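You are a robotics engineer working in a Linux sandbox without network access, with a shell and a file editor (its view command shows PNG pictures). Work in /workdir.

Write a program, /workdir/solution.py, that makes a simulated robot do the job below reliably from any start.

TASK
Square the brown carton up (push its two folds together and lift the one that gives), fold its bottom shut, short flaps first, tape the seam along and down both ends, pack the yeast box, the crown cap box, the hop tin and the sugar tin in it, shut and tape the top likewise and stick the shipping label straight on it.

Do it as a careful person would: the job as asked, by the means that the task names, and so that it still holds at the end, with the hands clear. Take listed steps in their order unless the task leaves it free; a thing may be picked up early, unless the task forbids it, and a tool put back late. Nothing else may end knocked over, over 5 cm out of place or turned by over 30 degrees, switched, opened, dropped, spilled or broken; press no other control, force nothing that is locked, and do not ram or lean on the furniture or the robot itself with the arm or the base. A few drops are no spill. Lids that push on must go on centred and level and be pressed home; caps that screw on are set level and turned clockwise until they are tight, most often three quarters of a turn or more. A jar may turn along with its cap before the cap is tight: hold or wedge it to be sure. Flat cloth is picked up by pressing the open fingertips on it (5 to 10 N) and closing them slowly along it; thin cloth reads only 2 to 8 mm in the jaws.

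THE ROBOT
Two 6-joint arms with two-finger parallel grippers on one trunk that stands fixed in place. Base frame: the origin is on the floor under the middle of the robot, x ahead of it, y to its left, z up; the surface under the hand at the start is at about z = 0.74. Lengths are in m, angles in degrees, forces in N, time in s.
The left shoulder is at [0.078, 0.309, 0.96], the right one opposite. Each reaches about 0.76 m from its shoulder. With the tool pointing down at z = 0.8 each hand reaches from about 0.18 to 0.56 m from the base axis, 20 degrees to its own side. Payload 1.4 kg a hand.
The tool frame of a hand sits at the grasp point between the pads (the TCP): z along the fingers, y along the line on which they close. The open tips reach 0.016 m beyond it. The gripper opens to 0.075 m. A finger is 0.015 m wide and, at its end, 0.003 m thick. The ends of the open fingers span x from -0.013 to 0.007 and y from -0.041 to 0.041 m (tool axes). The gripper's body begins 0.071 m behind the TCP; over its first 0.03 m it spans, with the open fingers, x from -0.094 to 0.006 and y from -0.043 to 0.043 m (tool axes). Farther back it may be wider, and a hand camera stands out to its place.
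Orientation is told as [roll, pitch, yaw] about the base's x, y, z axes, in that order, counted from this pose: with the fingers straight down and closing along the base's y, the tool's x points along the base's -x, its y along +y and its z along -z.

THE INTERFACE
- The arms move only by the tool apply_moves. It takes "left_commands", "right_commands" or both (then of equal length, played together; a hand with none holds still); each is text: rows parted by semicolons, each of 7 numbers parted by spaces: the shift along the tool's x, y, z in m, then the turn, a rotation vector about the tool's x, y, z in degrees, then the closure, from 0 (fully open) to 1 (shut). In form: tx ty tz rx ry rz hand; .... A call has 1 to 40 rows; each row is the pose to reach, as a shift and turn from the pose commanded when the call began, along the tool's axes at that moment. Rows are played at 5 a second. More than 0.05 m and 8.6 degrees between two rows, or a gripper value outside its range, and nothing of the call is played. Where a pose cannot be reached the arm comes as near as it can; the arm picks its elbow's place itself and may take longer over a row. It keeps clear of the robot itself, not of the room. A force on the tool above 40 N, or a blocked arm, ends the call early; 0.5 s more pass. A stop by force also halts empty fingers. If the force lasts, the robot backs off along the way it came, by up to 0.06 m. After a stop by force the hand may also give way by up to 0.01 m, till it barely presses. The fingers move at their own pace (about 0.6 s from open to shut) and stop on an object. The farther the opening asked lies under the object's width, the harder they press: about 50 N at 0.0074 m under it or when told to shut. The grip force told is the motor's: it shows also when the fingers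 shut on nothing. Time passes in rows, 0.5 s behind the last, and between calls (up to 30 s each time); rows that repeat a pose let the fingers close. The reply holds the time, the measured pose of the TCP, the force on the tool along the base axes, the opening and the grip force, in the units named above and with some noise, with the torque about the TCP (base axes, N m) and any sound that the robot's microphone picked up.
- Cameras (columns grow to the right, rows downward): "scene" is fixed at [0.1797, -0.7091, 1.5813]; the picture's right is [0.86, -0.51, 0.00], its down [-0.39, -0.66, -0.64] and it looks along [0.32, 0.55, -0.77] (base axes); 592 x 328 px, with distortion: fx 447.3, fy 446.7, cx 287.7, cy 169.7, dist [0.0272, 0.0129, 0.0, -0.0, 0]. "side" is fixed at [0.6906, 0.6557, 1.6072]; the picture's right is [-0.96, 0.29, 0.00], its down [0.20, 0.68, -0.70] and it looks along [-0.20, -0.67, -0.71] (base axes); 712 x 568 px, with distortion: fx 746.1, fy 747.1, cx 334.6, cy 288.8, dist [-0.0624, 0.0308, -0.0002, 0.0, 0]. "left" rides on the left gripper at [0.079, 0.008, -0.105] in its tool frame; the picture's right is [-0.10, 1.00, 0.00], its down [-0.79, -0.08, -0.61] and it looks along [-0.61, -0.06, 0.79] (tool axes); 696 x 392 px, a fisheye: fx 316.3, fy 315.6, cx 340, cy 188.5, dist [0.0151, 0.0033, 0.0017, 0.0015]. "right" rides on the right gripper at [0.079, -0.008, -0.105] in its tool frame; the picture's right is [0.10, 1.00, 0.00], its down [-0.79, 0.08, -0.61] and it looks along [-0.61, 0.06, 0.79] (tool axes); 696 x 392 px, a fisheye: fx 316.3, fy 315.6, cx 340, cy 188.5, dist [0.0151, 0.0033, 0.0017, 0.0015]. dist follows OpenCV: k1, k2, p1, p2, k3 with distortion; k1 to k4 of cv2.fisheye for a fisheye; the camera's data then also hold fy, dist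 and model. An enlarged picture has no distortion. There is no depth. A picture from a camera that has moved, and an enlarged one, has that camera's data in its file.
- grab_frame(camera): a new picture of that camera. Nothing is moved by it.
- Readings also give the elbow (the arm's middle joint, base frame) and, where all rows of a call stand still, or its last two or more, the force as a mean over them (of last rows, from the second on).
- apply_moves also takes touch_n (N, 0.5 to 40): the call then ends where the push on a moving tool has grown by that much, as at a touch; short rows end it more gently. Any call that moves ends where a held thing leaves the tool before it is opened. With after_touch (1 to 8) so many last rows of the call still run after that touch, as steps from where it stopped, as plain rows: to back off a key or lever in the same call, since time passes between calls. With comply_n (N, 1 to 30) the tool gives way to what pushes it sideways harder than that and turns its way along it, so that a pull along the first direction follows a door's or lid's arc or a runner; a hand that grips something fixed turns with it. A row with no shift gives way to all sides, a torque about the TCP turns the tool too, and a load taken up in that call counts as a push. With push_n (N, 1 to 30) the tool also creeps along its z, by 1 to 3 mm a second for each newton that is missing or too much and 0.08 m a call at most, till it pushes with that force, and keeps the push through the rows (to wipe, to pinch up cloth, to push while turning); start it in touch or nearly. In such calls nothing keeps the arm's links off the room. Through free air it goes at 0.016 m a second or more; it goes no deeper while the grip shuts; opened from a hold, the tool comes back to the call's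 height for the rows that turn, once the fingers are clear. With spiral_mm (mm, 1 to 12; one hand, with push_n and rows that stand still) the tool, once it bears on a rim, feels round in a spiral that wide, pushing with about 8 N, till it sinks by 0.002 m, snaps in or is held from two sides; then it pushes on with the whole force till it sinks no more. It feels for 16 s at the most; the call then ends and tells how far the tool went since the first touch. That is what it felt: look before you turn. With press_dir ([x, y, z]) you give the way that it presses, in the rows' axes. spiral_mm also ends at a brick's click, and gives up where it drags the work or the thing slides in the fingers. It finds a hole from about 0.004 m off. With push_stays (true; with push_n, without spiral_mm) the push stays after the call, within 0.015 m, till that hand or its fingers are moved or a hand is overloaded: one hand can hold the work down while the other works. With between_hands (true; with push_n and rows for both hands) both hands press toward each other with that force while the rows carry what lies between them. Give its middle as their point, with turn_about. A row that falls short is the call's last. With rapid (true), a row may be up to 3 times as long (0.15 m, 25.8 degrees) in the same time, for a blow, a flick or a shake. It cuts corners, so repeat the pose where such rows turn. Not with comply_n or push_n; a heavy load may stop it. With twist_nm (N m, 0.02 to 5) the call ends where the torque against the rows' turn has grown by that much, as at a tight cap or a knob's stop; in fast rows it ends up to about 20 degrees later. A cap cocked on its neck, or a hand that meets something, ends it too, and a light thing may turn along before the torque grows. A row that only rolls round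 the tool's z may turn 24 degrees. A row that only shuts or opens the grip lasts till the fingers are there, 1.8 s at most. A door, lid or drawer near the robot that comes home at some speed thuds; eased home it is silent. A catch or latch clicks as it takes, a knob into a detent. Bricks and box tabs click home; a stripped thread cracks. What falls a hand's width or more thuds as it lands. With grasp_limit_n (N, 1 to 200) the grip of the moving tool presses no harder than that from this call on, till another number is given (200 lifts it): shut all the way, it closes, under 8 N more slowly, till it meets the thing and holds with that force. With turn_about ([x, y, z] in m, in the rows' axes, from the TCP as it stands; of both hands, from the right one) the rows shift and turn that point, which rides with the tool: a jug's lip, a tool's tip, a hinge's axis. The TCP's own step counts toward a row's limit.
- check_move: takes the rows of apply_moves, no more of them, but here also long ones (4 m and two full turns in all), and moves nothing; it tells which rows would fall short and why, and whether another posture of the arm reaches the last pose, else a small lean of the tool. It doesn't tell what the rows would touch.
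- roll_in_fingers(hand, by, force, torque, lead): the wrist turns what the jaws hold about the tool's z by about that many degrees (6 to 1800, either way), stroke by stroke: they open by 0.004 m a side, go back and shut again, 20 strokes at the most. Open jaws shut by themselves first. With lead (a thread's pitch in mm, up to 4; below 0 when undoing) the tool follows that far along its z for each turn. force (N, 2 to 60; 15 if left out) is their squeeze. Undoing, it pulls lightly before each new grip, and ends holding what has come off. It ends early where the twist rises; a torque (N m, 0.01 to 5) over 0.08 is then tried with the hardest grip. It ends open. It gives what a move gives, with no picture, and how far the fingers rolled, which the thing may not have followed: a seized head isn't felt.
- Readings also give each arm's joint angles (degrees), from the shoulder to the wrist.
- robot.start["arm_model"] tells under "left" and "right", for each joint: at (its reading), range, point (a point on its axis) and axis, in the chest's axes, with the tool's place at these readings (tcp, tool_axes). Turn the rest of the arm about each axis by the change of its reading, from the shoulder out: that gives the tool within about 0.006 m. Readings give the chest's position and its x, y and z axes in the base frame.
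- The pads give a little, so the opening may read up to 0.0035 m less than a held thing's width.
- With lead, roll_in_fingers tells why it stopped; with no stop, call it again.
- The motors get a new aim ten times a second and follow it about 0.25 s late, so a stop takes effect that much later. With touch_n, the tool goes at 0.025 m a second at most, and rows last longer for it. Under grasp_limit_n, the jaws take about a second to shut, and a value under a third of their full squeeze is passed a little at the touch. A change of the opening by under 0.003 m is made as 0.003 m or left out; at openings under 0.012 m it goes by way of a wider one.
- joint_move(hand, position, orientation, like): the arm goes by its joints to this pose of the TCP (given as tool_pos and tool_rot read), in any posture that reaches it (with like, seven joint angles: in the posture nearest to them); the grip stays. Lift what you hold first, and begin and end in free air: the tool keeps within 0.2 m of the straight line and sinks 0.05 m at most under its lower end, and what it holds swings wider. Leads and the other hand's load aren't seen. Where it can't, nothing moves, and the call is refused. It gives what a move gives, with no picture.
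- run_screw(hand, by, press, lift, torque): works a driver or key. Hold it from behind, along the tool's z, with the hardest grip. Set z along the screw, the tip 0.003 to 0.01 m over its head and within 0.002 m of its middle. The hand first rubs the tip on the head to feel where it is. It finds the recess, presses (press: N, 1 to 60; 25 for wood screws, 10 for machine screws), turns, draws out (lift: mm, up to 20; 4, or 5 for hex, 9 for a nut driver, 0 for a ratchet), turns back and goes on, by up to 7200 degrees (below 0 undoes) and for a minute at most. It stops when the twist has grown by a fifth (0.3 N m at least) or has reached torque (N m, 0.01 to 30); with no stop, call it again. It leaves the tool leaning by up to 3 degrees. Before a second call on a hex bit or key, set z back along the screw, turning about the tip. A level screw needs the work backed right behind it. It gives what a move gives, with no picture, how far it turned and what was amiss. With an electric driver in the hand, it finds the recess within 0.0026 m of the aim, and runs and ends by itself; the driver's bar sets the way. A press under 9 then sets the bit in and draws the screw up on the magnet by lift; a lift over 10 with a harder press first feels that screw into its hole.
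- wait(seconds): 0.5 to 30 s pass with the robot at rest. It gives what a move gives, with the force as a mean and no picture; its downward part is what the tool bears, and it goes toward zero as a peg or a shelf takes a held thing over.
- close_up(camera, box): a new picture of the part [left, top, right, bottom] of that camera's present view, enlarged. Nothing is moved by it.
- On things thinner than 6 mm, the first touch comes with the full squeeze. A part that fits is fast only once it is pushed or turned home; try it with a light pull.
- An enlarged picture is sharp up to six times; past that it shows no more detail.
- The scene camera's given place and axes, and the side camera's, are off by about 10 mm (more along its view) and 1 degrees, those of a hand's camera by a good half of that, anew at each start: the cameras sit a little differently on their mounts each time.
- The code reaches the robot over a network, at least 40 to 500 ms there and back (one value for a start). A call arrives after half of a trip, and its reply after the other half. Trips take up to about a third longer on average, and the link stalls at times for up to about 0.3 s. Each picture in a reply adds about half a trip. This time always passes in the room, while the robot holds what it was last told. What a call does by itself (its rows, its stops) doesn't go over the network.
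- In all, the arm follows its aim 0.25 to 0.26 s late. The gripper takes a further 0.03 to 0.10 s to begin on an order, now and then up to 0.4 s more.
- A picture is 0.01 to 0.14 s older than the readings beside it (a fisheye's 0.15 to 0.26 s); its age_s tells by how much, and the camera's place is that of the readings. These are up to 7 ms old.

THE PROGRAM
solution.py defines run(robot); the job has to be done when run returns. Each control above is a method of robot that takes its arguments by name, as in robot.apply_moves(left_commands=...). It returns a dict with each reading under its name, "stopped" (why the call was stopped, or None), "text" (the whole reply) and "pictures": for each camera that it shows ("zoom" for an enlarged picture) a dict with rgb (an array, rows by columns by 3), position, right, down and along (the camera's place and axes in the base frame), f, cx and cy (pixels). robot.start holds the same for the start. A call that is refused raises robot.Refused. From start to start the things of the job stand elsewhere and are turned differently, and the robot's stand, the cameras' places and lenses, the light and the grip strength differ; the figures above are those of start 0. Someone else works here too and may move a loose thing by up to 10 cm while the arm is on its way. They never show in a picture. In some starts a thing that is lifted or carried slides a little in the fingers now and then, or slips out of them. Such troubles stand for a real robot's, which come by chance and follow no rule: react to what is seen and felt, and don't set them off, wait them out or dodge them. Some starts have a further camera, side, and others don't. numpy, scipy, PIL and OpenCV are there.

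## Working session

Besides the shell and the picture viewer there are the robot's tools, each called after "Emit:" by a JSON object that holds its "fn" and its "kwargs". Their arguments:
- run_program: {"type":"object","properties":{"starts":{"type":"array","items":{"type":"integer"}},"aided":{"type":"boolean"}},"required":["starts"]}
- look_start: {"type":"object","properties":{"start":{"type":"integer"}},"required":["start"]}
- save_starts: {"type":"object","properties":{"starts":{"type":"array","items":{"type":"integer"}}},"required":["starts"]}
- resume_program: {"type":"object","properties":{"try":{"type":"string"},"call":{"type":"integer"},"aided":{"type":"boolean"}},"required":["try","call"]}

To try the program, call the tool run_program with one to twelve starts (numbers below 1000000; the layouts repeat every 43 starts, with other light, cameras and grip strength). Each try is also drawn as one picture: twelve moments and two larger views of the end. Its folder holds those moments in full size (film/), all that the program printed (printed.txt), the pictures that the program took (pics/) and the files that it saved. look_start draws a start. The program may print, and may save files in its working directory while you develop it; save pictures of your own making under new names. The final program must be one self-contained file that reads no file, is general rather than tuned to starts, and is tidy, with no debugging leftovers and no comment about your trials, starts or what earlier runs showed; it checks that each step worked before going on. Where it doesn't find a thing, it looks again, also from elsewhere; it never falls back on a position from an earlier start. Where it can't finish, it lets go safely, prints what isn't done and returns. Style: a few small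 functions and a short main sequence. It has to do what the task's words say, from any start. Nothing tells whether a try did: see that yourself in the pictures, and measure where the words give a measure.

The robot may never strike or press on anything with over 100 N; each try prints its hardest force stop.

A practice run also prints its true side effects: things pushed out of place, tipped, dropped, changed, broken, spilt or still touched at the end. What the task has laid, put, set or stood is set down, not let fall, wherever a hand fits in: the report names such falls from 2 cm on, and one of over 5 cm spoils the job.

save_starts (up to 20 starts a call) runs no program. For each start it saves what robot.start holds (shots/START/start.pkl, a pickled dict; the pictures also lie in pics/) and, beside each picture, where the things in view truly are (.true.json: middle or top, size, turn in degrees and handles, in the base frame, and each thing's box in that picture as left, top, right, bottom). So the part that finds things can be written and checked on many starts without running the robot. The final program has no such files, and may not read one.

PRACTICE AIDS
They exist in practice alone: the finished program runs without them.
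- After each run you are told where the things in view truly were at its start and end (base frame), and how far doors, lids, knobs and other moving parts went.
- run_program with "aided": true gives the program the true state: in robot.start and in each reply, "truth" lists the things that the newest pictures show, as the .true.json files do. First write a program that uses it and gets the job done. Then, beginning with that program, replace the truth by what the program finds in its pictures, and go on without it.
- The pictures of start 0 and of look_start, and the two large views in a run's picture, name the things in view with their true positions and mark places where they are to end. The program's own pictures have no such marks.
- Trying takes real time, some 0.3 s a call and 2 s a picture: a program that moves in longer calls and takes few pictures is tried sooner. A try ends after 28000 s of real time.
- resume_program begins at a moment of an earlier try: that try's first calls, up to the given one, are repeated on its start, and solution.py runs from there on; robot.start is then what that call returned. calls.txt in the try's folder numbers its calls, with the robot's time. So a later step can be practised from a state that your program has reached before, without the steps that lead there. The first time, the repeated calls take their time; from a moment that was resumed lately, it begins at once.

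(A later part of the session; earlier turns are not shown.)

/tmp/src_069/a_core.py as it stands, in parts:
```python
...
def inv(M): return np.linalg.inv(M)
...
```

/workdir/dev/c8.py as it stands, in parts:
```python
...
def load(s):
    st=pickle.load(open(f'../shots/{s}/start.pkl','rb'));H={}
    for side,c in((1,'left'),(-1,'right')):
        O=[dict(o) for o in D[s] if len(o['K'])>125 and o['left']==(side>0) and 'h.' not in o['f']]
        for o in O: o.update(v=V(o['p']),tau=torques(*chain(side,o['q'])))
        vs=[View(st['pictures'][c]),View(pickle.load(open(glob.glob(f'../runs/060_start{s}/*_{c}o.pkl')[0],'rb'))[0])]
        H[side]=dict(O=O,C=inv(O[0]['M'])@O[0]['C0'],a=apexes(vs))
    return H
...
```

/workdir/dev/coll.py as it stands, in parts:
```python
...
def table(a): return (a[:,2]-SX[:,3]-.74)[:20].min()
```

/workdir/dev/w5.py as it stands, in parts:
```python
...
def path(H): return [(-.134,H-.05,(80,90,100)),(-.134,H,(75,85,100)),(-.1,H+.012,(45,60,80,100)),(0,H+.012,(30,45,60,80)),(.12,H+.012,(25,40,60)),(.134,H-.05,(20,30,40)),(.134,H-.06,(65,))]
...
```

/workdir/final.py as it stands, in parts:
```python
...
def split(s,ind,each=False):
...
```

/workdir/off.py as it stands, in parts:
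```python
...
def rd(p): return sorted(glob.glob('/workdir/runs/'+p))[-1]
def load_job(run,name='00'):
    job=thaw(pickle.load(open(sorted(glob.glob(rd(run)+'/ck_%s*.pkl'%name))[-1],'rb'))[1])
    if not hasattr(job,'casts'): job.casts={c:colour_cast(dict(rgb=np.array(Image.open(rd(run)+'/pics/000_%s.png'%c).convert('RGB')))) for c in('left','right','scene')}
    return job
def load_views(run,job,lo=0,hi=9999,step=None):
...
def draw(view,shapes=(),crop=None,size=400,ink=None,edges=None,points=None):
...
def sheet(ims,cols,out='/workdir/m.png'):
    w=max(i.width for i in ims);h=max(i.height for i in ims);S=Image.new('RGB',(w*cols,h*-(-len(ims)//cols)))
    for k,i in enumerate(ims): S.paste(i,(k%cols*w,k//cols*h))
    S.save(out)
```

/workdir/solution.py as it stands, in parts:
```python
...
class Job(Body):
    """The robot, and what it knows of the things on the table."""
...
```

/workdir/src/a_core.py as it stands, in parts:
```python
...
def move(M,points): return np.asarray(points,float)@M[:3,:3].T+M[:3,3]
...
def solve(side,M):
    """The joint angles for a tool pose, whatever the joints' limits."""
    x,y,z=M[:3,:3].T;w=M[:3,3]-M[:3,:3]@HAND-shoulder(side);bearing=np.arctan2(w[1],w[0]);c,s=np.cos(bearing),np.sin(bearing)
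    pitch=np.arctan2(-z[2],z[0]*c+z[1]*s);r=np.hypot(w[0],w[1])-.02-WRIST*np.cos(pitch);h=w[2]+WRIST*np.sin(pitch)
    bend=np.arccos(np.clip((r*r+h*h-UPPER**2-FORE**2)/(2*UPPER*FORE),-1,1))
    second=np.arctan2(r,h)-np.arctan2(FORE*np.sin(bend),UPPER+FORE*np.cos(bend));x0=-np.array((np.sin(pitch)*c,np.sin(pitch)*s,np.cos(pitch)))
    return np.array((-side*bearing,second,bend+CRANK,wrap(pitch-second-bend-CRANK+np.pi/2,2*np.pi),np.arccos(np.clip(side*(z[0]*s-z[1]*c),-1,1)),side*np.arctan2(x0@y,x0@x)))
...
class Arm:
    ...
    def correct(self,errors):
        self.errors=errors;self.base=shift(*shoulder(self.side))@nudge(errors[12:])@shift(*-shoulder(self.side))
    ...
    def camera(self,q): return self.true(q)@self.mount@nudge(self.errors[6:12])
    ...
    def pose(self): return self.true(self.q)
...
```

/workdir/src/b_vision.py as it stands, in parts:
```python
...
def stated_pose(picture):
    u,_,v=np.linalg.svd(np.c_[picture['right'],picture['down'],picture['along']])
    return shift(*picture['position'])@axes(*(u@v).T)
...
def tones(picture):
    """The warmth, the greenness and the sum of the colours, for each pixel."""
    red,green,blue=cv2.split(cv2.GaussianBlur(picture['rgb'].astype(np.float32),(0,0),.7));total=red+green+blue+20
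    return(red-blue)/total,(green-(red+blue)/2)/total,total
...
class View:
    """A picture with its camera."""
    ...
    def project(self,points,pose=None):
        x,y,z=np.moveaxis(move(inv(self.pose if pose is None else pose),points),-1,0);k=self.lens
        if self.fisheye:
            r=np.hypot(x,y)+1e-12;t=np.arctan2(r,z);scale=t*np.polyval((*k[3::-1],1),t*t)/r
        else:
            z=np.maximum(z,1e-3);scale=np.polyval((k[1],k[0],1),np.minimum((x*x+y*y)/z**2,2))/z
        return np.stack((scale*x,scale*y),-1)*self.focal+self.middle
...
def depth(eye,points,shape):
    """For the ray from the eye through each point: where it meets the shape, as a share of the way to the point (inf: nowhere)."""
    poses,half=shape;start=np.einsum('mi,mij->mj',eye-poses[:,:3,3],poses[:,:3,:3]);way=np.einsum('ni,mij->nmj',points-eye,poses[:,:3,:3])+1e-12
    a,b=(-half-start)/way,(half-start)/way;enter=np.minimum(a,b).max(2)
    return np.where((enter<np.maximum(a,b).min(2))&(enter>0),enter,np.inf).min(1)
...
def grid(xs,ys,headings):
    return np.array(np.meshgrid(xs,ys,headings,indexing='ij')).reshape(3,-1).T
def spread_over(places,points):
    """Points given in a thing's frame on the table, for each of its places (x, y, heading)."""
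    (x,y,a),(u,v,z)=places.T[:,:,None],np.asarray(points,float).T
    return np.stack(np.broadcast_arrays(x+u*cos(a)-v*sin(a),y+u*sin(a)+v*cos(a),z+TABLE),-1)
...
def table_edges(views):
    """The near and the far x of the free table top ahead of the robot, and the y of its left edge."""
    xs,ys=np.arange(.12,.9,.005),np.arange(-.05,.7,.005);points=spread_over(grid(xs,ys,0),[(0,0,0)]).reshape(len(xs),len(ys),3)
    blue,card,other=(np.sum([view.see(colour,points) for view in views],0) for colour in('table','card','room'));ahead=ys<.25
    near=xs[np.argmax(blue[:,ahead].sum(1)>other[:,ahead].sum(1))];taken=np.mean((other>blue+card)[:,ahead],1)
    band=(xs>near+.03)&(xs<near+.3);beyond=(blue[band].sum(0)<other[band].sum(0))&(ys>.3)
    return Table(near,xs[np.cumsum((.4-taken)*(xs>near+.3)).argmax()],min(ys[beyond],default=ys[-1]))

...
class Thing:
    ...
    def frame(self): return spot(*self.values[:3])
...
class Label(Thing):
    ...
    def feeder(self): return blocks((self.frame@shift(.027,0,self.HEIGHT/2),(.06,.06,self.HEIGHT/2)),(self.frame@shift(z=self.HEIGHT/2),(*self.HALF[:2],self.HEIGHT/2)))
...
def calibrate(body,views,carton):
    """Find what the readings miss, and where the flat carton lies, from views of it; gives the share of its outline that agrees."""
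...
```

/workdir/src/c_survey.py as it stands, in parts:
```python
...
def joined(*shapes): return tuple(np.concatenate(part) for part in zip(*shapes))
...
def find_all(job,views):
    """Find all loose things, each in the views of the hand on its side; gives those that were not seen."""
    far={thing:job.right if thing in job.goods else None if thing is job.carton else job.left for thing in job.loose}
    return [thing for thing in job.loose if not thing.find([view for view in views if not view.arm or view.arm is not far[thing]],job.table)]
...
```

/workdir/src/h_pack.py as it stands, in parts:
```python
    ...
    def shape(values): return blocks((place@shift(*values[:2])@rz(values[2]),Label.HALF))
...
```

```bash
cd /workdir; ls runs/075_start130; ls runs/075_start130/pics | wc -l; ls runs/075_start130/pics | tail -8; head -c 900 runs/075_start130/calls.txt; echo; sed -n '330,345p' runs/075_start130/calls.txt | cut -c1-250; cat runs/075_start130/pics/$(ls runs/075_start130/pics | grep json | tail -1) | head -c 600
```

```text
calls.txt
film
film.png
pics
printed.txt
solution.py
424
566_left.json
566_left.png
572_left.json
572_left.png
583_right.json
583_right.png
590_right.json
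590_right.png
1 2.2 s apply_moves
2 3.0 s grab_frame
3 3.6 s grab_frame
4 5.7 s apply_moves
5 6.5 s grab_frame
6 7.1 s grab_frame
7 9.2 s apply_moves
8 10.1 s grab_frame
9 10.7 s grab_frame
10 13.2 s apply_moves
11 14.0 s grab_frame
12 14.6 s grab_frame
13 18.3 s apply_moves
14 19.1 s grab_frame
15 19.7 s grab_frame
16 22.2 s apply_moves
17 23.0 s grab_frame
18 23.6 s grab_frame
19 25.9 s apply_moves
20 26.7 s grab_frame
21 27.3 s grab_frame
22 30.2 s apply_moves
23 31.0 s grab_frame
24 31.6 s grab_frame
25 32.6 s grab_frame
26 43.4 s apply_moves
27 49.7 s apply_moves
28 50.5 s grab_frame
29 52.6 s apply_moves
30 56.1 s apply_moves
31 59.2 s apply_moves
32 60.7 s apply_moves
33 62.8 s apply_moves
34 63.6 s grab_frame
35 68.6 s apply_moves
36 69.4 s grab_frame
37 70.0 s grab_frame
38 70.6 s grab_frame
39 76.4 s apply_moves
40 77.7 s apply_moves
41 78.5 s grab_frame
42 79.1 s grab_frame
43 79.7 s grab_f
330 721.2 s grab_frame
331 723.4 s apply_moves
332 727.9 s apply_moves
333 730.0 s apply_moves
334 731.7 s apply_moves
335 732.5 s grab_frame
336 734.7 s apply_moves
337 739.2 s apply_moves
338 741.1 s apply_moves
339 742.8 s apply_moves
340 743.6 s grab_frame
341 745.7 s apply_moves
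342 750.2 s apply_moves
343 752.1 s apply_moves
344 753.5 s wait
345 755.2 s apply_moves
{"position": [0.2284, -0.4884, 0.9066], "right": [-0.1313, 0.991, -0.0253], "down": [0.3238, 0.067, 0.9437], "along": [0.937, 0.1156, -0.3297], "f": 316.3, "cx": 340.0, "cy": 188.5, "fy": 315.6, "dist": [0.0151, 0.0033, 0.0017, 0.0015], "model": "fisheye", "age_s": 0.246}
```

View /workdir/runs/075_start130/film.png

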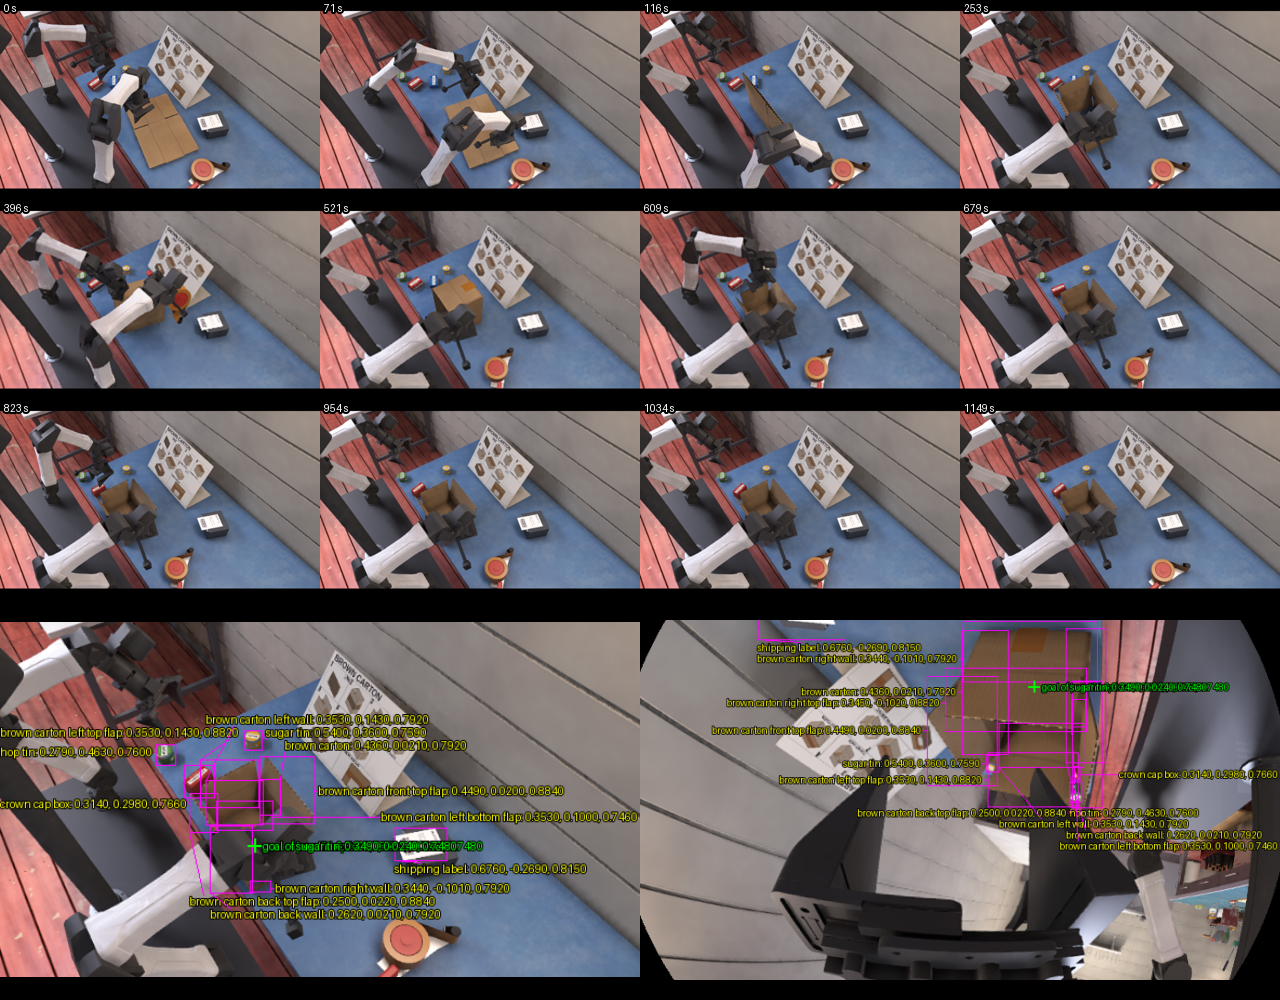

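```bash
cd /workdir && awk '$2>585 && $2<690 {printf "%s:%s%s ", $1, $2, substr($4,1,1)}' runs/075_start130/calls.txt; echo; cat > pl.py <<'EOF'
"""python3 pl.py RUN lo hi : list pictures with the number of their call"""
import sys,glob,json,os
run=sys.argv[1];calls=[l.split() for l in open(run+'/calls.txt')];grabs=[c for c in calls if c[3]=='grab_frame']
P=sorted((f for f in glob.glob(run+'/pics/*.json') if '/000_' not in f and 'true' not in f),key=lambda f:int(os.path.basename(f).split('_')[0]))
print(len(P),len(grabs))
for c,f in zip(grabs,P):
    if float(sys.argv[2])<=float(c[1])<=float(sys.argv[3]): d=json.load(open(f));print(c[0],c[1],os.path.basename(f)[:-5],[round(x,2) for x in d['position']],end=' | ')
EOF
python3 pl.py runs/075_start130 585 700; ls runs/075_start130/pics | grep png | tr '\n' ' ' | cut -c1-1500; cat mont.py
```

```text
260:586.9a 261:590.8a 262:597.5a 263:600.2a 264:602.3a 265:604.0a 266:606.8a 267:608.4a 268:609.1g 269:611.9a 270:612.7g 271:613.3g 272:613.9g 273:618.2a 274:619.0g 275:621.1a 276:628.0a 277:630.1a 278:631.8a 279:632.6g 280:635.0a 281:635.8g 282:638.0a 283:642.5a 284:644.8a 285:646.5a 286:647.3g 287:649.3a 288:650.1g 289:651.1g 290:651.7g 291:652.3g 292:654.0w 293:655.8a 294:657.5a 295:660.0a 296:661.5j 297:662.8j 298:665.9a 299:666.7g 300:667.3g 301:669.2a 302:670.0g 303:670.6g 304:673.1a 305:673.9g 306:674.5g 307:677.0a 308:677.8g 309:678.4g 310:679.4g 311:681.9g 312:682.5g 313:683.1g 314:687.2a 315:688.0g 
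208 208
268 609.1 300_left [0.38, 0.19, 1.08] | 270 612.7 303_left [0.24, 0.37, 1.11] | 271 613.3 304_right [0.22, -0.37, 1.11] | 272 613.9 305_scene [0.07, -0.66, 1.88] | 274 619.0 307_left [0.25, 0.36, 0.96] | 279 632.6 312_left [0.24, 0.36, 0.96] | 281 635.8 314_left [0.24, 0.32, 0.95] | 286 647.3 320_left [0.24, 0.32, 0.96] | 288 650.1 322_left [0.24, 0.31, 0.96] | 289 651.1 323_left [0.24, 0.31, 0.96] | 290 651.7 324_right [0.22, -0.37, 1.11] | 291 652.3 325_scene [0.07, -0.66, 1.88] | 299 666.7 333_left [0.17, 0.31, 1.11] | 300 667.3 334_right [0.17, -0.31, 1.11] | 302 670.0 336_left [0.27, 0.34, 1.08] | 303 670.6 337_right [0.27, -0.33, 1.08] | 305 673.9 339_left [0.26, 0.3, 1.12] | 306 674.5 340_right [0.25, -0.3, 1.11] | 308 677.8 342_left [0.24, 0.37, 1.11] | 309 678.4 343_right [0.22, -0.37, 1.11] | 310 679.4 344_scene [0.07, -0.66, 1.88] | 311 681.9 345_left [0.24, 0.37, 1.11] | 312 682.5 346_right [0.22, -0.37, 1.11] | 313 683.1 347_scene [0.07, -0.66, 1.88] | 315 688.0 349_left [0.24, 0.31, 0.95] | 320 699.1 354_left [0.24, 0.31, 0.96] | 000_left.png 000_right.png 000_scene.png 000_side.png 002_left.png 003_right.png 006_left.png 007_right.png 009_left.png 010_right.png 013_left.png 014_right.png 017_left.png 018_right.png 020_left.png 021_right.png 024_left.png 025_right.png 028_left.png 029_right.png 030_scene.png 035_left.png 043_left.png 046_left.png 047_right.png 048_scene.png 052_left.png 053_right.png 054_scene.png 056_left.png 057_right.png 058_scene.png 061_left.png 062_right.png 063_scene.png 074_left.png 075_right.png 076_scene.png 103_left.png 104_right.png 106_scene.png 107_left.png 108_right.png 109_scene.png 122_left.png 123_right.png 124_scene.png 125_left.png 126_right.png 127_scene.png 142_left.png 143_right.png 144_scene.png 145_left.png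 146_right.png 147_scene.png 153_left.png 155_right.png 156_scene.png 167_left.png 168_right.png 169_scene.png 171_right.png 179_right.png 181_left.png 182_right.png 183_scene.png 186_left.png 187_scene.png 189_right.png 196_right.png 197_right.png 199_right.png 201_right.png 203_right.png 205_right.png 207_right.png 213_right.png 215_right.png 217_right.png 220_right.png 223_right.png 225_right.png 227_right.png 236_right.png 238_left.png 239_scene.png 240_left.png 242_left.png 243_right.png 244_scene.png 255_left.png 256_right.png 257_scene.png 267_left.png 268_right.png 269_scene.png 270_left.png 271_right.png 272_scene.png 273_left.png 274_right.png 275_scene.png 287_left.png 288_right.png 289_scene.png 291_left.png 300_left.png 303_left.png 304_right.pn
import sys
from PIL import Image,ImageDraw
def mont(files,cols=3,w=600,out='/workdir/m.png',label=True):
    ims=[Image.open(f).convert('RGB') for f in files]
    ims=[i.resize((int(i.width*k),int(i.height*k)),Image.LANCZOS) for i in ims for k in [min(w/i.width,.8*w/i.height)]]
    hs=[max(i.height for i in ims[a:a+cols]) for a in range(0,len(ims),cols)]
    W=Image.new('RGB',(w*cols,sum(hs)))
    for k,(i,f) in enumerate(zip(ims,files)):
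        if label: ImageDraw.Draw(i).text((3,3),f.split('/')[-1],fill='yellow')
        W.paste(i,((k%cols)*w,sum(hs[:k//cols])))
    W.save(out)
if __name__=='__main__':
    mont(sys.argv[3:],int(sys.argv[1]),int(sys.argv[2]))
```

```bash
cd /workdir && p=runs/075_start130/pics; python3 mont.py 2 600 $p/{307,312,314,320}_left.png; python3 pl.py runs/075_start132 30 75; echo; awk '$2>30 && $2<75 {printf "%s:%s%s ", $1, $2, substr($4,1,1)}' runs/075_start132/calls.txt
```

```text
86 86
28 40.4 033_left [0.24, 0.38, 0.94] | 29 41.1 034_left [0.24, 0.38, 0.94] | 30 41.5 035_right [0.24, -0.37, 1.11] | 31 41.8 036_scene [0.64, -0.5, 1.55] | 39 54.3 046_left [0.17, 0.31, 1.11] | 40 54.6 047_right [0.18, -0.32, 1.11] | 42 56.7 049_left [0.27, 0.34, 1.08] | 43 57.0 050_right [0.27, -0.35, 1.08] | 45 59.8 053_left [0.25, 0.3, 1.11] | 46 60.0 054_right [0.27, -0.3, 1.12] | 48 62.8 056_left [0.23, 0.37, 1.11] | 49 63.1 057_right [0.24, -0.37, 1.11] | 50 63.8 058_scene [0.64, -0.5, 1.55] | 52 68.3 060_left [0.25, 0.38, 0.94] | 53 69.1 061_left [0.25, 0.38, 0.94] | 54 69.4 063_right [0.24, -0.37, 1.11] | 55 69.7 064_scene [0.64, -0.5, 1.55] | 
26:37.3a 27:39.9a 28:40.4g 29:41.1g 30:41.5g 31:41.8g 32:43.1w 33:44.7a 34:46.2a 35:48.7a 36:49.7j 37:50.8j 38:53.7a 39:54.3g 40:54.6g 41:56.1a 42:56.7g 43:57.0g 44:59.2a 45:59.8g 46:60.0g 47:62.2a 48:62.8g 49:63.1g 50:63.8g 51:67.7a 52:68.3g 53:69.1g 54:69.4g 55:69.7g 56:71.0w 57:72.5a 58:74.0a 
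```

View /workdir/m.png

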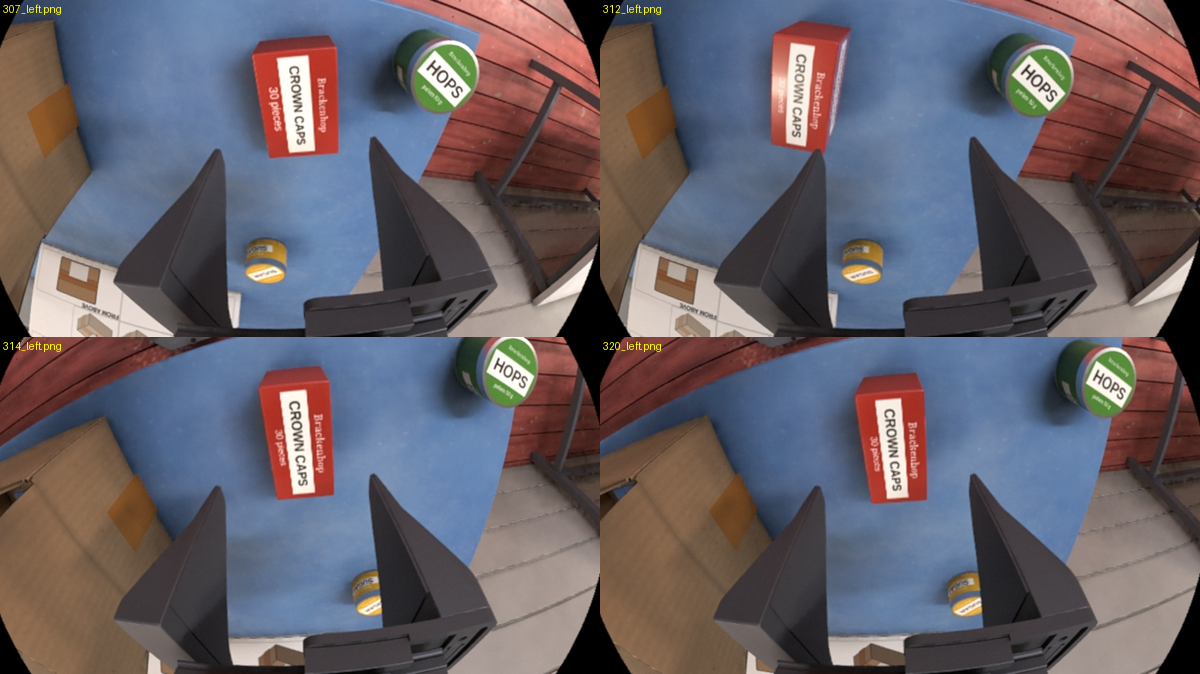

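```bash
cd /workdir && python3 pl.py runs/075_start133 690 790; echo; awk '$2>690 && $2<770 {printf "%s:%s%s ", $1, $2, substr($4,1,1)}' runs/075_start133/calls.txt; echo; python3 pl.py runs/075_start139 780 860; echo; awk '$2>780 && $2<860 {printf "%s:%s%s ", $1, $2, substr($4,1,1)}' runs/075_start139/calls.txt; p=runs/075_start132/pics; python3 mont.py 2 600 $p/{033_left,036_scene,046_left,002_left}.png
```

```text
220 220
310 708.9 345_left [0.36, 0.16, 1.07] | 312 712.4 347_left [0.24, 0.37, 1.12] | 313 713.0 348_right [0.24, -0.37, 1.11] | 314 713.5 349_scene [0.03, 0.51, 1.66] | 316 718.4 351_left [0.31, 0.36, 0.95] | 327 742.1 362_left [0.17, 0.31, 1.1] | 328 742.6 363_right [0.18, -0.31, 1.11] | 330 745.3 365_left [0.27, 0.34, 1.07] | 331 745.8 366_right [0.28, -0.34, 1.08] | 333 749.0 368_left [0.26, 0.3, 1.11] | 334 749.6 369_right [0.27, -0.3, 1.12] | 336 752.9 372_left [0.24, 0.37, 1.12] | 337 753.4 373_right [0.24, -0.37, 1.11] | 338 754.4 374_scene [0.03, 0.51, 1.66] | 340 758.7 376_left [0.36, 0.15, 1.08] | 342 762.2 378_left [0.24, 0.37, 1.12] | 343 762.7 379_right [0.24, -0.37, 1.11] | 344 763.3 380_scene [0.03, 0.51, 1.66] | 346 768.1 382_left [0.32, 0.36, 0.94] | 351 777.9 387_left [0.33, 0.37, 0.94] | 356 787.4 392_left [0.32, 0.37, 0.95] | 
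303:690.7a 304:697.8a 305:700.4a 306:702.5a 307:704.2a 308:706.7a 309:708.2a 310:708.9g 311:711.6a 312:712.4g 313:713.0g 314:713.5g 315:717.6a 316:718.4g 317:720.5a 318:724.3a 319:728.2a 320:729.6w 321:731.8a 322:733.5a 323:735.4a 324:736.9j 325:738.2j 326:741.3a 327:742.1g 328:742.6g 329:744.5a 330:745.3g 331:745.8g 332:748.3a 333:749.0g 334:749.6g 335:752.1a 336:752.9g 337:753.4g 338:754.4g 339:757.9a 340:758.7g 341:761.4a 342:762.2g 343:762.7g 344:763.3g 345:767.3a 346:768.1g 
242 242
406 787.4 439_right [0.37, -0.28, 0.99] | 407 788.4 440_left [0.23, 0.37, 1.11] | 408 788.7 441_right [0.37, -0.28, 0.99] | 409 789.0 442_scene [0.7, 0.66, 1.62] | 417 802.2 450_left [0.17, 0.31, 1.11] | 418 802.5 451_right [0.17, -0.31, 1.11] | 420 804.8 453_left [0.27, 0.34, 1.08] | 421 805.1 454_right [0.28, -0.34, 1.08] | 423 807.9 456_left [0.25, 0.3, 1.12] | 424 808.2 457_right [0.26, -0.3, 1.11] | 426 811.0 459_left [0.23, 0.37, 1.11] | 427 811.4 460_right [0.23, -0.37, 1.1] | 428 812.1 461_scene [0.7, 0.66, 1.62] | 430 822.4 463_right [0.37, -0.28, 0.99] | 431 823.3 464_left [0.23, 0.37, 1.11] | 432 823.6 465_right [0.37, -0.28, 0.99] | 433 823.9 466_scene [0.7, 0.66, 1.62] | 441 837.1 474_left [0.17, 0.31, 1.11] | 442 837.4 475_right [0.17, -0.31, 1.11] | 444 839.6 477_left [0.27, 0.34, 1.08] | 445 839.9 478_right [0.28, -0.34, 1.08] | 447 842.8 480_left [0.26, 0.3, 1.11] | 448 843.1 481_right [0.26, -0.3, 1.12] | 450 845.9 483_left [0.23, 0.37, 1.11] | 451 846.2 484_right [0.23, -0.37, 1.1] | 452 846.9 485_scene [0.7, 0.66, 1.62] | 454 857.1 487_right [0.37, -0.28, 0.99] | 455 857.9 488_left [0.23, 0.37, 1.11] | 456 858.2 489_right [0.37, -0.28, 0.99] | 457 858.7 490_scene [0.7, 0.66, 1.62] | 
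405:786.8a 406:787.4g 407:788.4g 408:788.7g 409:789.0g 410:790.8w 411:792.5a 412:794.0a 413:796.2a 414:797.3j 415:798.6j 416:801.5a 417:802.2g 418:802.5g 419:804.1a 420:804.8g 421:805.1g 422:807.3a 423:807.9g 424:808.2g 425:810.4a 426:811.0g 427:811.4g 428:812.1g 429:821.8a 430:822.4g 431:823.3g 432:823.6g 433:823.9g 434:825.6w 435:827.5a 436:829.0a 437:831.2a 438:832.3j 439:833.6j 440:836.5a 441:837.1g 442:837.4g 443:839.0a 444:839.6g 445:839.9g 446:842.2a 447:842.8g 448:843.1g 449:845.3a 450:845.9g 451:846.2g 452:846.9g 453:856.5a 454:857.1g 455:857.9g 456:858.2g 457:858.7g 
```

View /workdir/m.png

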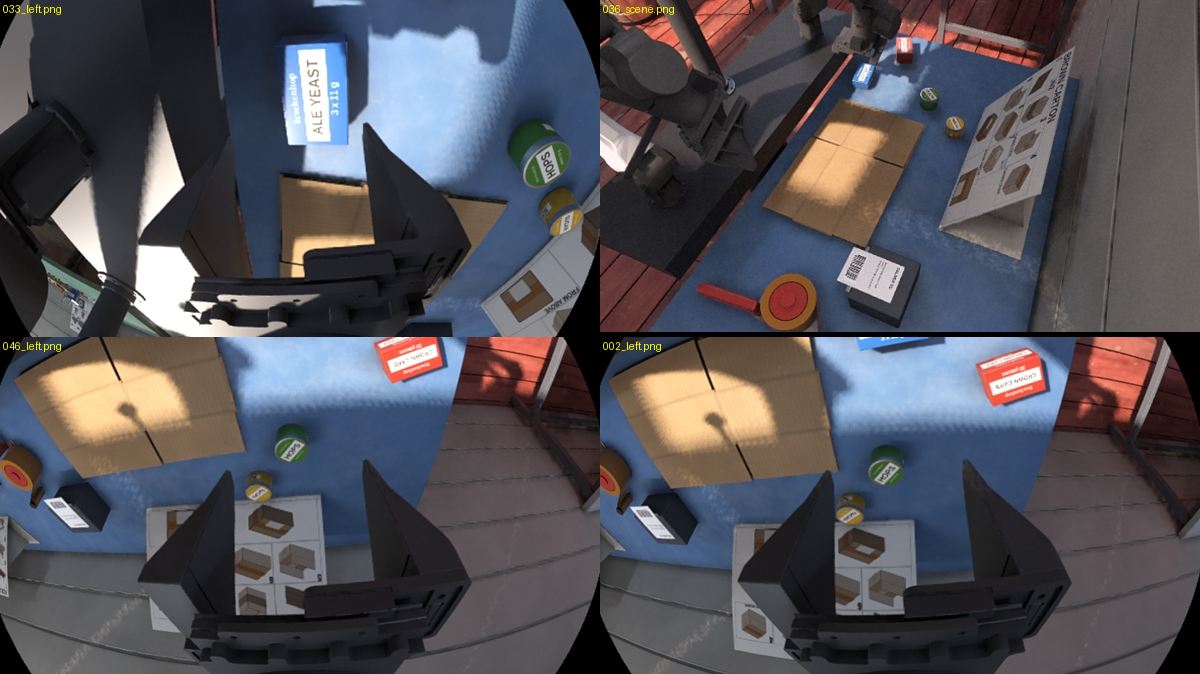

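```bash
cd /workdir && python3 mont.py 2 600 runs/075_start133/pics/{351_left,382_left}.png runs/075_start139/pics/{439_right,442_scene}.png; python3 pl.py runs/075_start139 735 786; awk '$2>735 && $2<790 {printf "%s:%s%s ", $1, $2, substr($4,1,1)}' runs/075_start139/calls.txt; tail -5 runs/075_start139/printed.txt | cut -c1-100
```

```text
242 242
381 740.2 413_right [0.42, -0.4, 0.99] | 393 767.4 425_left [0.17, 0.31, 1.11] | 394 767.8 426_right [0.17, -0.31, 1.11] | 396 770.0 428_left [0.27, 0.34, 1.08] | 397 770.4 429_right [0.28, -0.34, 1.08] | 399 773.2 432_left [0.25, 0.3, 1.12] | 400 773.5 433_right [0.26, -0.3, 1.12] | 402 776.3 435_left [0.23, 0.37, 1.11] | 403 776.6 436_right [0.23, -0.37, 1.11] | 404 777.3 437_scene [0.7, 0.66, 1.62] | 380:739.6a 381:740.2g 382:742.9a 383:744.6a 384:747.5a 385:754.7a 386:755.9w 387:757.9a 388:759.2a 389:761.3a 390:762.7j 391:763.9j 392:766.8a 393:767.4g 394:767.8g 395:769.4a 396:770.0g 397:770.4g 398:772.6a 399:773.2g 400:773.5g 401:775.7a 402:776.3g 403:776.6g 404:777.3g 405:786.8a 406:787.4g 407:788.4g 408:788.7g 409:789.0g Trouble in taping the top: the handle of the tape gun was missed
Trouble in letting go: stopped in row 1 (right hand): the arm was blocked (arm near the robot's body
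Trouble in putting the tape gun back: the tape gun was not found again
Trouble in putting the tape gun back: the tape gun was not found again
Not done: taping the top, putting the tape gun back, sticking the label on
```

View /workdir/m.png

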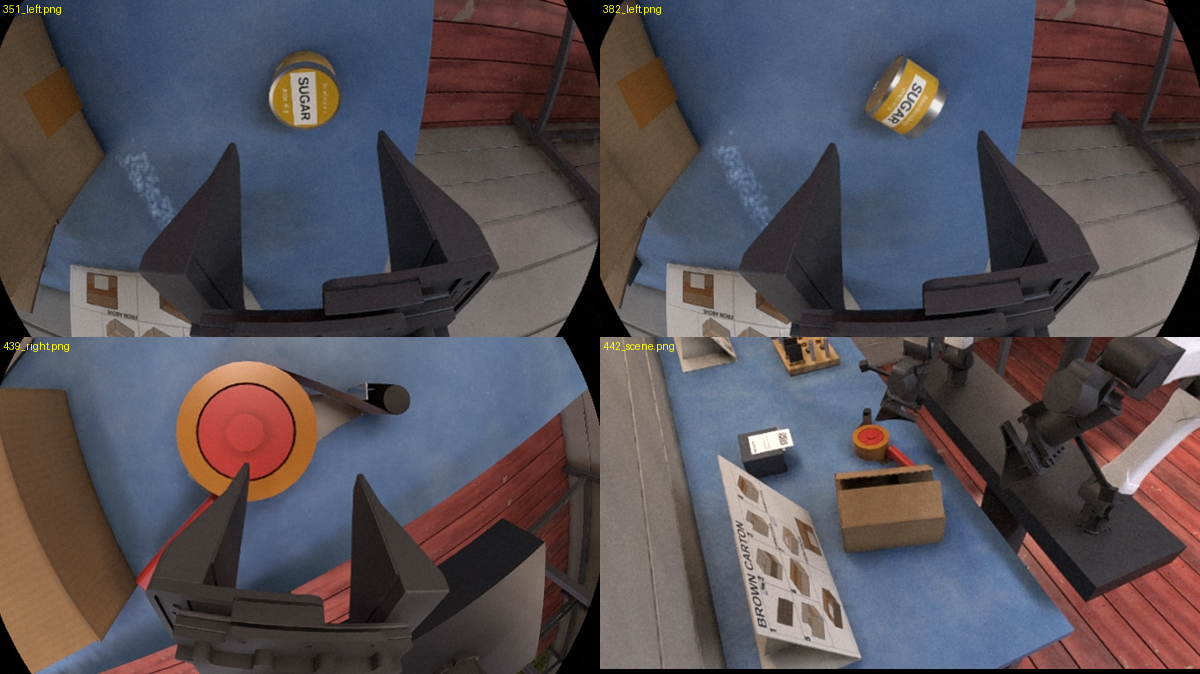

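Emit:
{"fn": "save_starts", "kwargs": {"starts": [130,132,133,139]}}

```text
shots/130: start.pkl, pics/000_scene.true.json, pics/000_right.true.json, pics/000_left.true.json, pics/000_side.true.json
shots/132: start.pkl, pics/000_scene.true.json, pics/000_right.true.json, pics/000_left.true.json, pics/000_side.true.json
shots/133: start.pkl, pics/000_scene.true.json, pics/000_right.true.json, pics/000_left.true.json, pics/000_side.true.json
shots/139: start.pkl, pics/000_scene.true.json, pics/000_right.true.json, pics/000_left.true.json, pics/000_side.true.json
```

```bash
cd /workdir && cat > rep.py <<'EOF'
"""replay of an unaided try's pictures: from rep import *; job,V=replay('075_start132')"""
from off import *
import json,types
def pic_files(run):
    return sorted((f for f in glob.glob(rd(run)+'/pics/*.json') if '/000_' not in f and 'true' not in f),key=lambda f:int(os.path.basename(f).split('_')[0]))
def pic_view(job,f):
    p=dict(json.load(open(f)),rgb=np.array(Image.open(f[:-4]+'png').convert('RGB')));n,name=os.path.basename(f)[:-5].split('_');arm={'left':job.left,'right':job.right}.get(name)
    q=arm and solve(arm.side,stated_pose(p)@inv(arm.mount));v=View(p,job.casts[name],arm.camera(q) if arm else job.scene,arm,q);v.n=int(n);return v
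def pics(run,job,lo,hi=None): return [pic_view(job,f) for f in pic_files(run) if lo<=int(os.path.basename(f).split('_')[0])<=(hi or lo)]
def replay(run,fresh=False):
    c='/tmp/rep_%s.pkl'%run;st=pickle.load(open('/workdir/shots/%s/start.pkl'%run.split('start')[1],'rb'))
    job=Job(types.SimpleNamespace(start=st));V=[pic_view(job,f) for f in pic_files(run)[:17]]
    if os.path.exists(c) and not fresh:
        a,b,job.scene,job.table,vals=pickle.load(open(c,'rb'));job.left.correct(a);job.right.correct(b)
        for t,v in zip(job.loose,vals): t.values=v
        return job,[pic_view(job,f) for f in pic_files(run)[:17]]
    print('calibrated',calibrate(job,V,job.carton));job.table=table_edges([v for v in V if v.arm]);print('missing',find_all(job,V))
    pickle.dump((job.left.errors,job.right.errors,job.scene,job.table,[t.values for t in job.loose]),open(c,'wb'));return job,V
EOF
sed -n 30,50p off.py; cat > /tmp/a.py <<'EOF'
from rep import *
for r in('075_start130','075_start132','075_start133','075_start139'):
    job,V=replay(r);print(r,np.array(job.table),job.casts,[g.values for g in job.goods])
job,V=replay('075_start132');v,=pics('075_start132',job,33)
w,g,l=v.tones
for name,(x,y) in dict(box_sun=(385,140),box_shade_top=(385,70),box_side=(365,46),tab_sun=(480,120),tab_shadow=(415,100),tab_shadow2=(410,170),tab_shade=(280,100),tab_shade2=(450,15),tab_far=(640,80),tab_shadow3=(365,30)).items(): print(name,v.picture['rgb'][y,x],'%.2f %.2f %.2f'%(w[y,x],g[y,x],l[y,x]))
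b=job.goods[0];sh=b.shape(b.values)
sheet([draw(v,[sh],crop=(b.frame[:3,3],.1),ink=k) for k in(None,'thing','table')],3)
EOF
python3 - < /tmp/a.py
```

```text
        for pose,half in zip(*shape):
            for a,i,j in np.ndindex(3,2,2):
                P=move(pose,(np.roll((0.,2*i-1,2*j-1),a)+np.outer(np.linspace(-1,1,8),np.eye(3)[a]))*half)
                if (move(inv(view.pose),P)[:,2]>0).all(): D.line([tuple(p) for p in px(view.project(P))],fill=col)
    for p in(edges.pixels if edges else [] if points is None else view.project(points)): x,y=px(p);D.ellipse((x-1,y-1,x+1,y+1),fill='red')
    D.text((2,2),'%s %s'%(getattr(view,'n',''),view.arm.name if view.arm else 'scene'),fill='yellow');return im
def sheet(ims,cols,out='/workdir/m.png'):
    w=max(i.width for i in ims);h=max(i.height for i in ims);S=Image.new('RGB',(w*cols,h*-(-len(ims)//cols)))
    for k,i in enumerate(ims): S.paste(i,(k%cols*w,k//cols*h))
    S.save(out)
calibrated 0.9886877828054299
missing []
075_start130 [0.25  0.675 0.51 ] {'scene': np.float32(0.02964829), 'right': np.float32(0.0076978654), 'left': np.float32(0.013408974), 'side': np.float32(0.02477552)} [array([ 0.429,  0.32 , 60.491]), array([ 0.324,  0.366, 13.557]), array([ 0.556,  0.251, -0.   ]), array([0.546, 0.359, 0.   ])]
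calibrated 0.9940674823878384
missing []
075_start132 [0.15  0.61  0.565] {'scene': np.float32(-0.00382635), 'right': np.float32(-0.011687338), 'left': np.float32(-0.037344113), 'side': np.float32(-0.037981123)} [array([  0.229,   0.298, -83.131]), array([  0.3  ,   0.455, -61.746]), array([ 0.45 ,  0.279, -0.   ]), array([0.552, 0.204, 0.   ])]
calibrated 0.9729909969989997
missing []
075_start133 [0.24  0.71  0.465] {'scene': np.float32(0.02957736), 'right': np.float32(0.013911158), 'left': np.float32(-0.0013871342), 'side': np.float32(0.023591429)} [array([  0.346,   0.219, -85.422]), array([  0.484,   0.206, -66.423]), array([0.616, 0.161, 0.   ]), array([ 0.395,  0.353, -0.   ])]
calibrated 0.9904017063633132
missing []
075_start139 [0.195 0.625 0.465] {'scene': np.float32(0.042822167), 'right': np.float32(0.028685972), 'left': np.float32(0.00027927756), 'side': np.float32(0.040188596)} [array([  0.273,   0.332, -57.136]), array([ 0.544,  0.341, 58.774]), array([ 0.431,  0.18 , -0.   ]), array([ 0.562,  0.13 , -0.   ])]
box_sun [131 185 255] -0.17 -0.01 0.90
box_shade_top [105 173 255] -0.23 -0.01 0.84
box_side [35 43 69] -0.17 -0.06 0.25
tab_sun [178 214 252] -0.08 -0.00 1.01
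tab_shadow [52 59 75] -0.08 -0.02 0.31
tab_shadow2 [192 215 247] -0.05 -0.01 1.02
tab_shade [34 45 64] -0.15 -0.02 0.25
tab_shade2 [ 66  86 122] -0.16 -0.03 0.45
tab_far [ 62  83 117] -0.16 -0.02 0.43
tab_shadow3 [24 29 41] -0.12 -0.03 0.17
```

View /workdir/m.png

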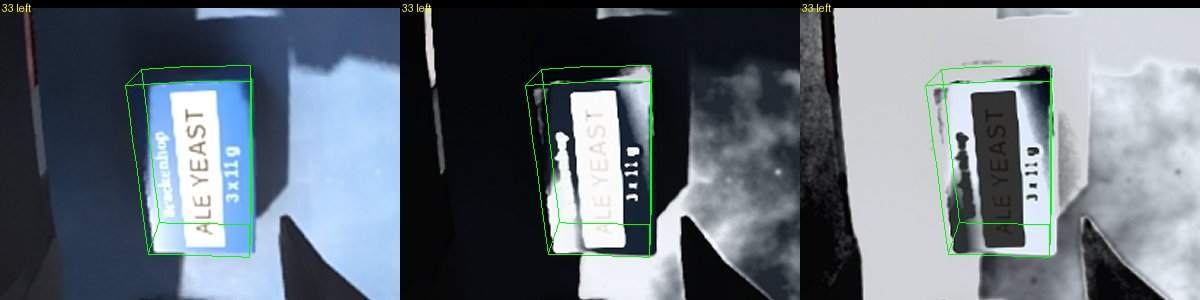

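```bash
cd /workdir && cat > /tmp/a.py <<'EOF'
from rep import *
bins=[(150,200),(200,220),(220,235),(235,245),(245,252),(252,256)]
def stats(name,job,V):
    T=[];Y=[];b=job.goods[0]
    clutter=joined(*[t.shape(t.values) for t in job.loose if t is not job.label],job.label.feeder())
    pts=spread_over(grid(np.arange(job.table.near+.03,job.table.far-.06,.01),np.arange(-.35,job.table.left-.03,.01),0),[(0,0,0)])[:,0]
    top=move(b.frame,[(x,y,.0301) for x in np.linspace(-.036,.036,15) for y in(-.0215,.0215)]+[(x,y,.0301) for x in(-.039,.039) for y in np.linspace(-.02,.02,7)])
    for v in V:
        if not v.arm: continue
        blue=cv2.GaussianBlur(v.picture['rgb'][...,2].astype(np.float32),(0,0),.7)
        for P,out in((pts[np.isinf(depth(v.pose[:3,3],pts,clutter))],T),(top,Y)):
            px=np.int32(v.project(P).round());ok=(px[:,0]>60)&(px[:,0]<640)&(px[:,1]>0)&(px[:,1]<150);px=px[ok]
            out+=list(zip(blue[px[:,1],px[:,0]],v.tones[0][px[:,1],px[:,0]]))
    s=''
    for A,pc in((np.array(T),(3,50)),(np.array(Y),(50,))):
        for lo,hi in bins:
            w=A[(A[:,0]>=lo)&(A[:,0]<hi)&(A[:,1]<-.03),1] if len(A) else []
            s+='%8s'%('/'.join('%d'%(-100*x) for x in np.percentile(w,pc)) if len(w)>(30 if len(pc)>1 else 5) else '.')
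        s+=' |'
    print('%-13s'%name,s)
for r in('075_start130','075_start132','075_start133','075_start139'): stats(r,*replay(r))
for run in sorted(glob.glob('/workdir/runs/07[234]_start*')):
    run=os.path.basename(run)
    if not glob.glob(rd(run)+'/ck_00*') or run=='073_start60': continue
    job=load_job(run);stats(run,job,load_views(run,job,0,25))
EOF
timeout 500 python3 - < /tmp/a.py | sed 's/    */  /g'
```

```text
075_start130  18/14  .  .  .  .  . |  33  .  .  .  .  . |
075_start132  14/11  11/8  10/8  9/7  16/6  7/6 |  16  16  18  25  26  . |
075_start133  15/11  .  .  .  .  . |  13  .  .  .  .  . |
075_start139  19/14  .  .  .  .  . |  36  10  .  .  .  . |
072_start44  17/14  .  .  .  .  . |  19  .  .  .  .  . |
072_start45  19/14  .  .  .  .  . |  24  .  .  .  .  . |
072_start47  19/15  .  .  .  .  . |  26  7  5  .  .  . |
072_start48  16/15  .  .  .  .  . |  5  .  .  .  .  . |
072_start51  19/17  .  .  .  .  . |  27  7  .  .  .  . |
072_start52  18/15  18/15  .  .  .  . |  24  34  33  .  .  . |
072_start53  19/13  .  .  .  .  . |  34  .  .  .  .  . |
072_start54  19/14  16/13  .  .  .  . |  21  14  .  .  .  . |
072_start57  19/15  .  .  .  .  . |  24  12  .  .  .  . |
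072_start58  18/16  12/11  .  .  .  . |  20  5  .  .  .  . |
072_start59  17/15  .  .  .  .  . |  18  .  .  .  .  . |
072_start73  19/15  .  .  .  .  . |  31  .  .  .  .  . |
073_start61  19/16  .  .  .  .  . |  31  10  .  .  .  . |
073_start62  20/17  .  .  .  .  . |  26  .  .  .  .  . |
073_start64  19/15  .  .  .  .  . |  16  .  .  .  .  . |
073_start65  18/14  .  .  .  .  . |  24  .  .  .  .  . |
073_start66  18/16  .  .  .  .  . |  18  .  .  .  .  . |
073_start69  19/16  .  .  .  .  . |  31  .  .  .  .  . |
073_start72  14/10  11/8  11/7  10/7  9/5  . |  .  .  .  .  .  . |
073_start76  19/15  .  .  .  .  . |  34  .  .  .  .  . |
073_start77  19/16  .  .  .  .  . |  24  .  .  .  .  . |
073_start80  18/16  .  .  .  .  . |  22  .  .  .  .  . |
073_start81  18/14  .  .  .  .  . |  33  .  .  .  .  . |
074_start103  19/14  .  .  .  .  . |  11  3  .  .  .  . |
074_start111  17/15  .  .  .  .  . |  29  .  .  .  .  . |
074_start114  20/16  .  .  .  .  . |  8  .  .  .  .  . |
074_start118  18/15  13/12  .  .  .  . |  33  .  .  .  .  . |
074_start128  19/15  20/16  18/16  16/15  .  . |  21  11  .  .  .  . |
074_start82  17/15  .  .  .  .  . |  17  .  .  .  .  . |
074_start83  19/15  .  .  .  .  . |  23  .  .  .  .  . |
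074_start84  18/15  .  .  .  .  . |  23  7  .  .  .  . |
074_start89  17/15  .  .  .  .  . |  16  .  .  .  .  . |
074_start91  14/9  11/8  11/9  11/9  11/9  9/8 |  .  .  .  .  .  . |
074_start95  20/16  .  .  .  .  . |  34  .  .  .  .  . |
```

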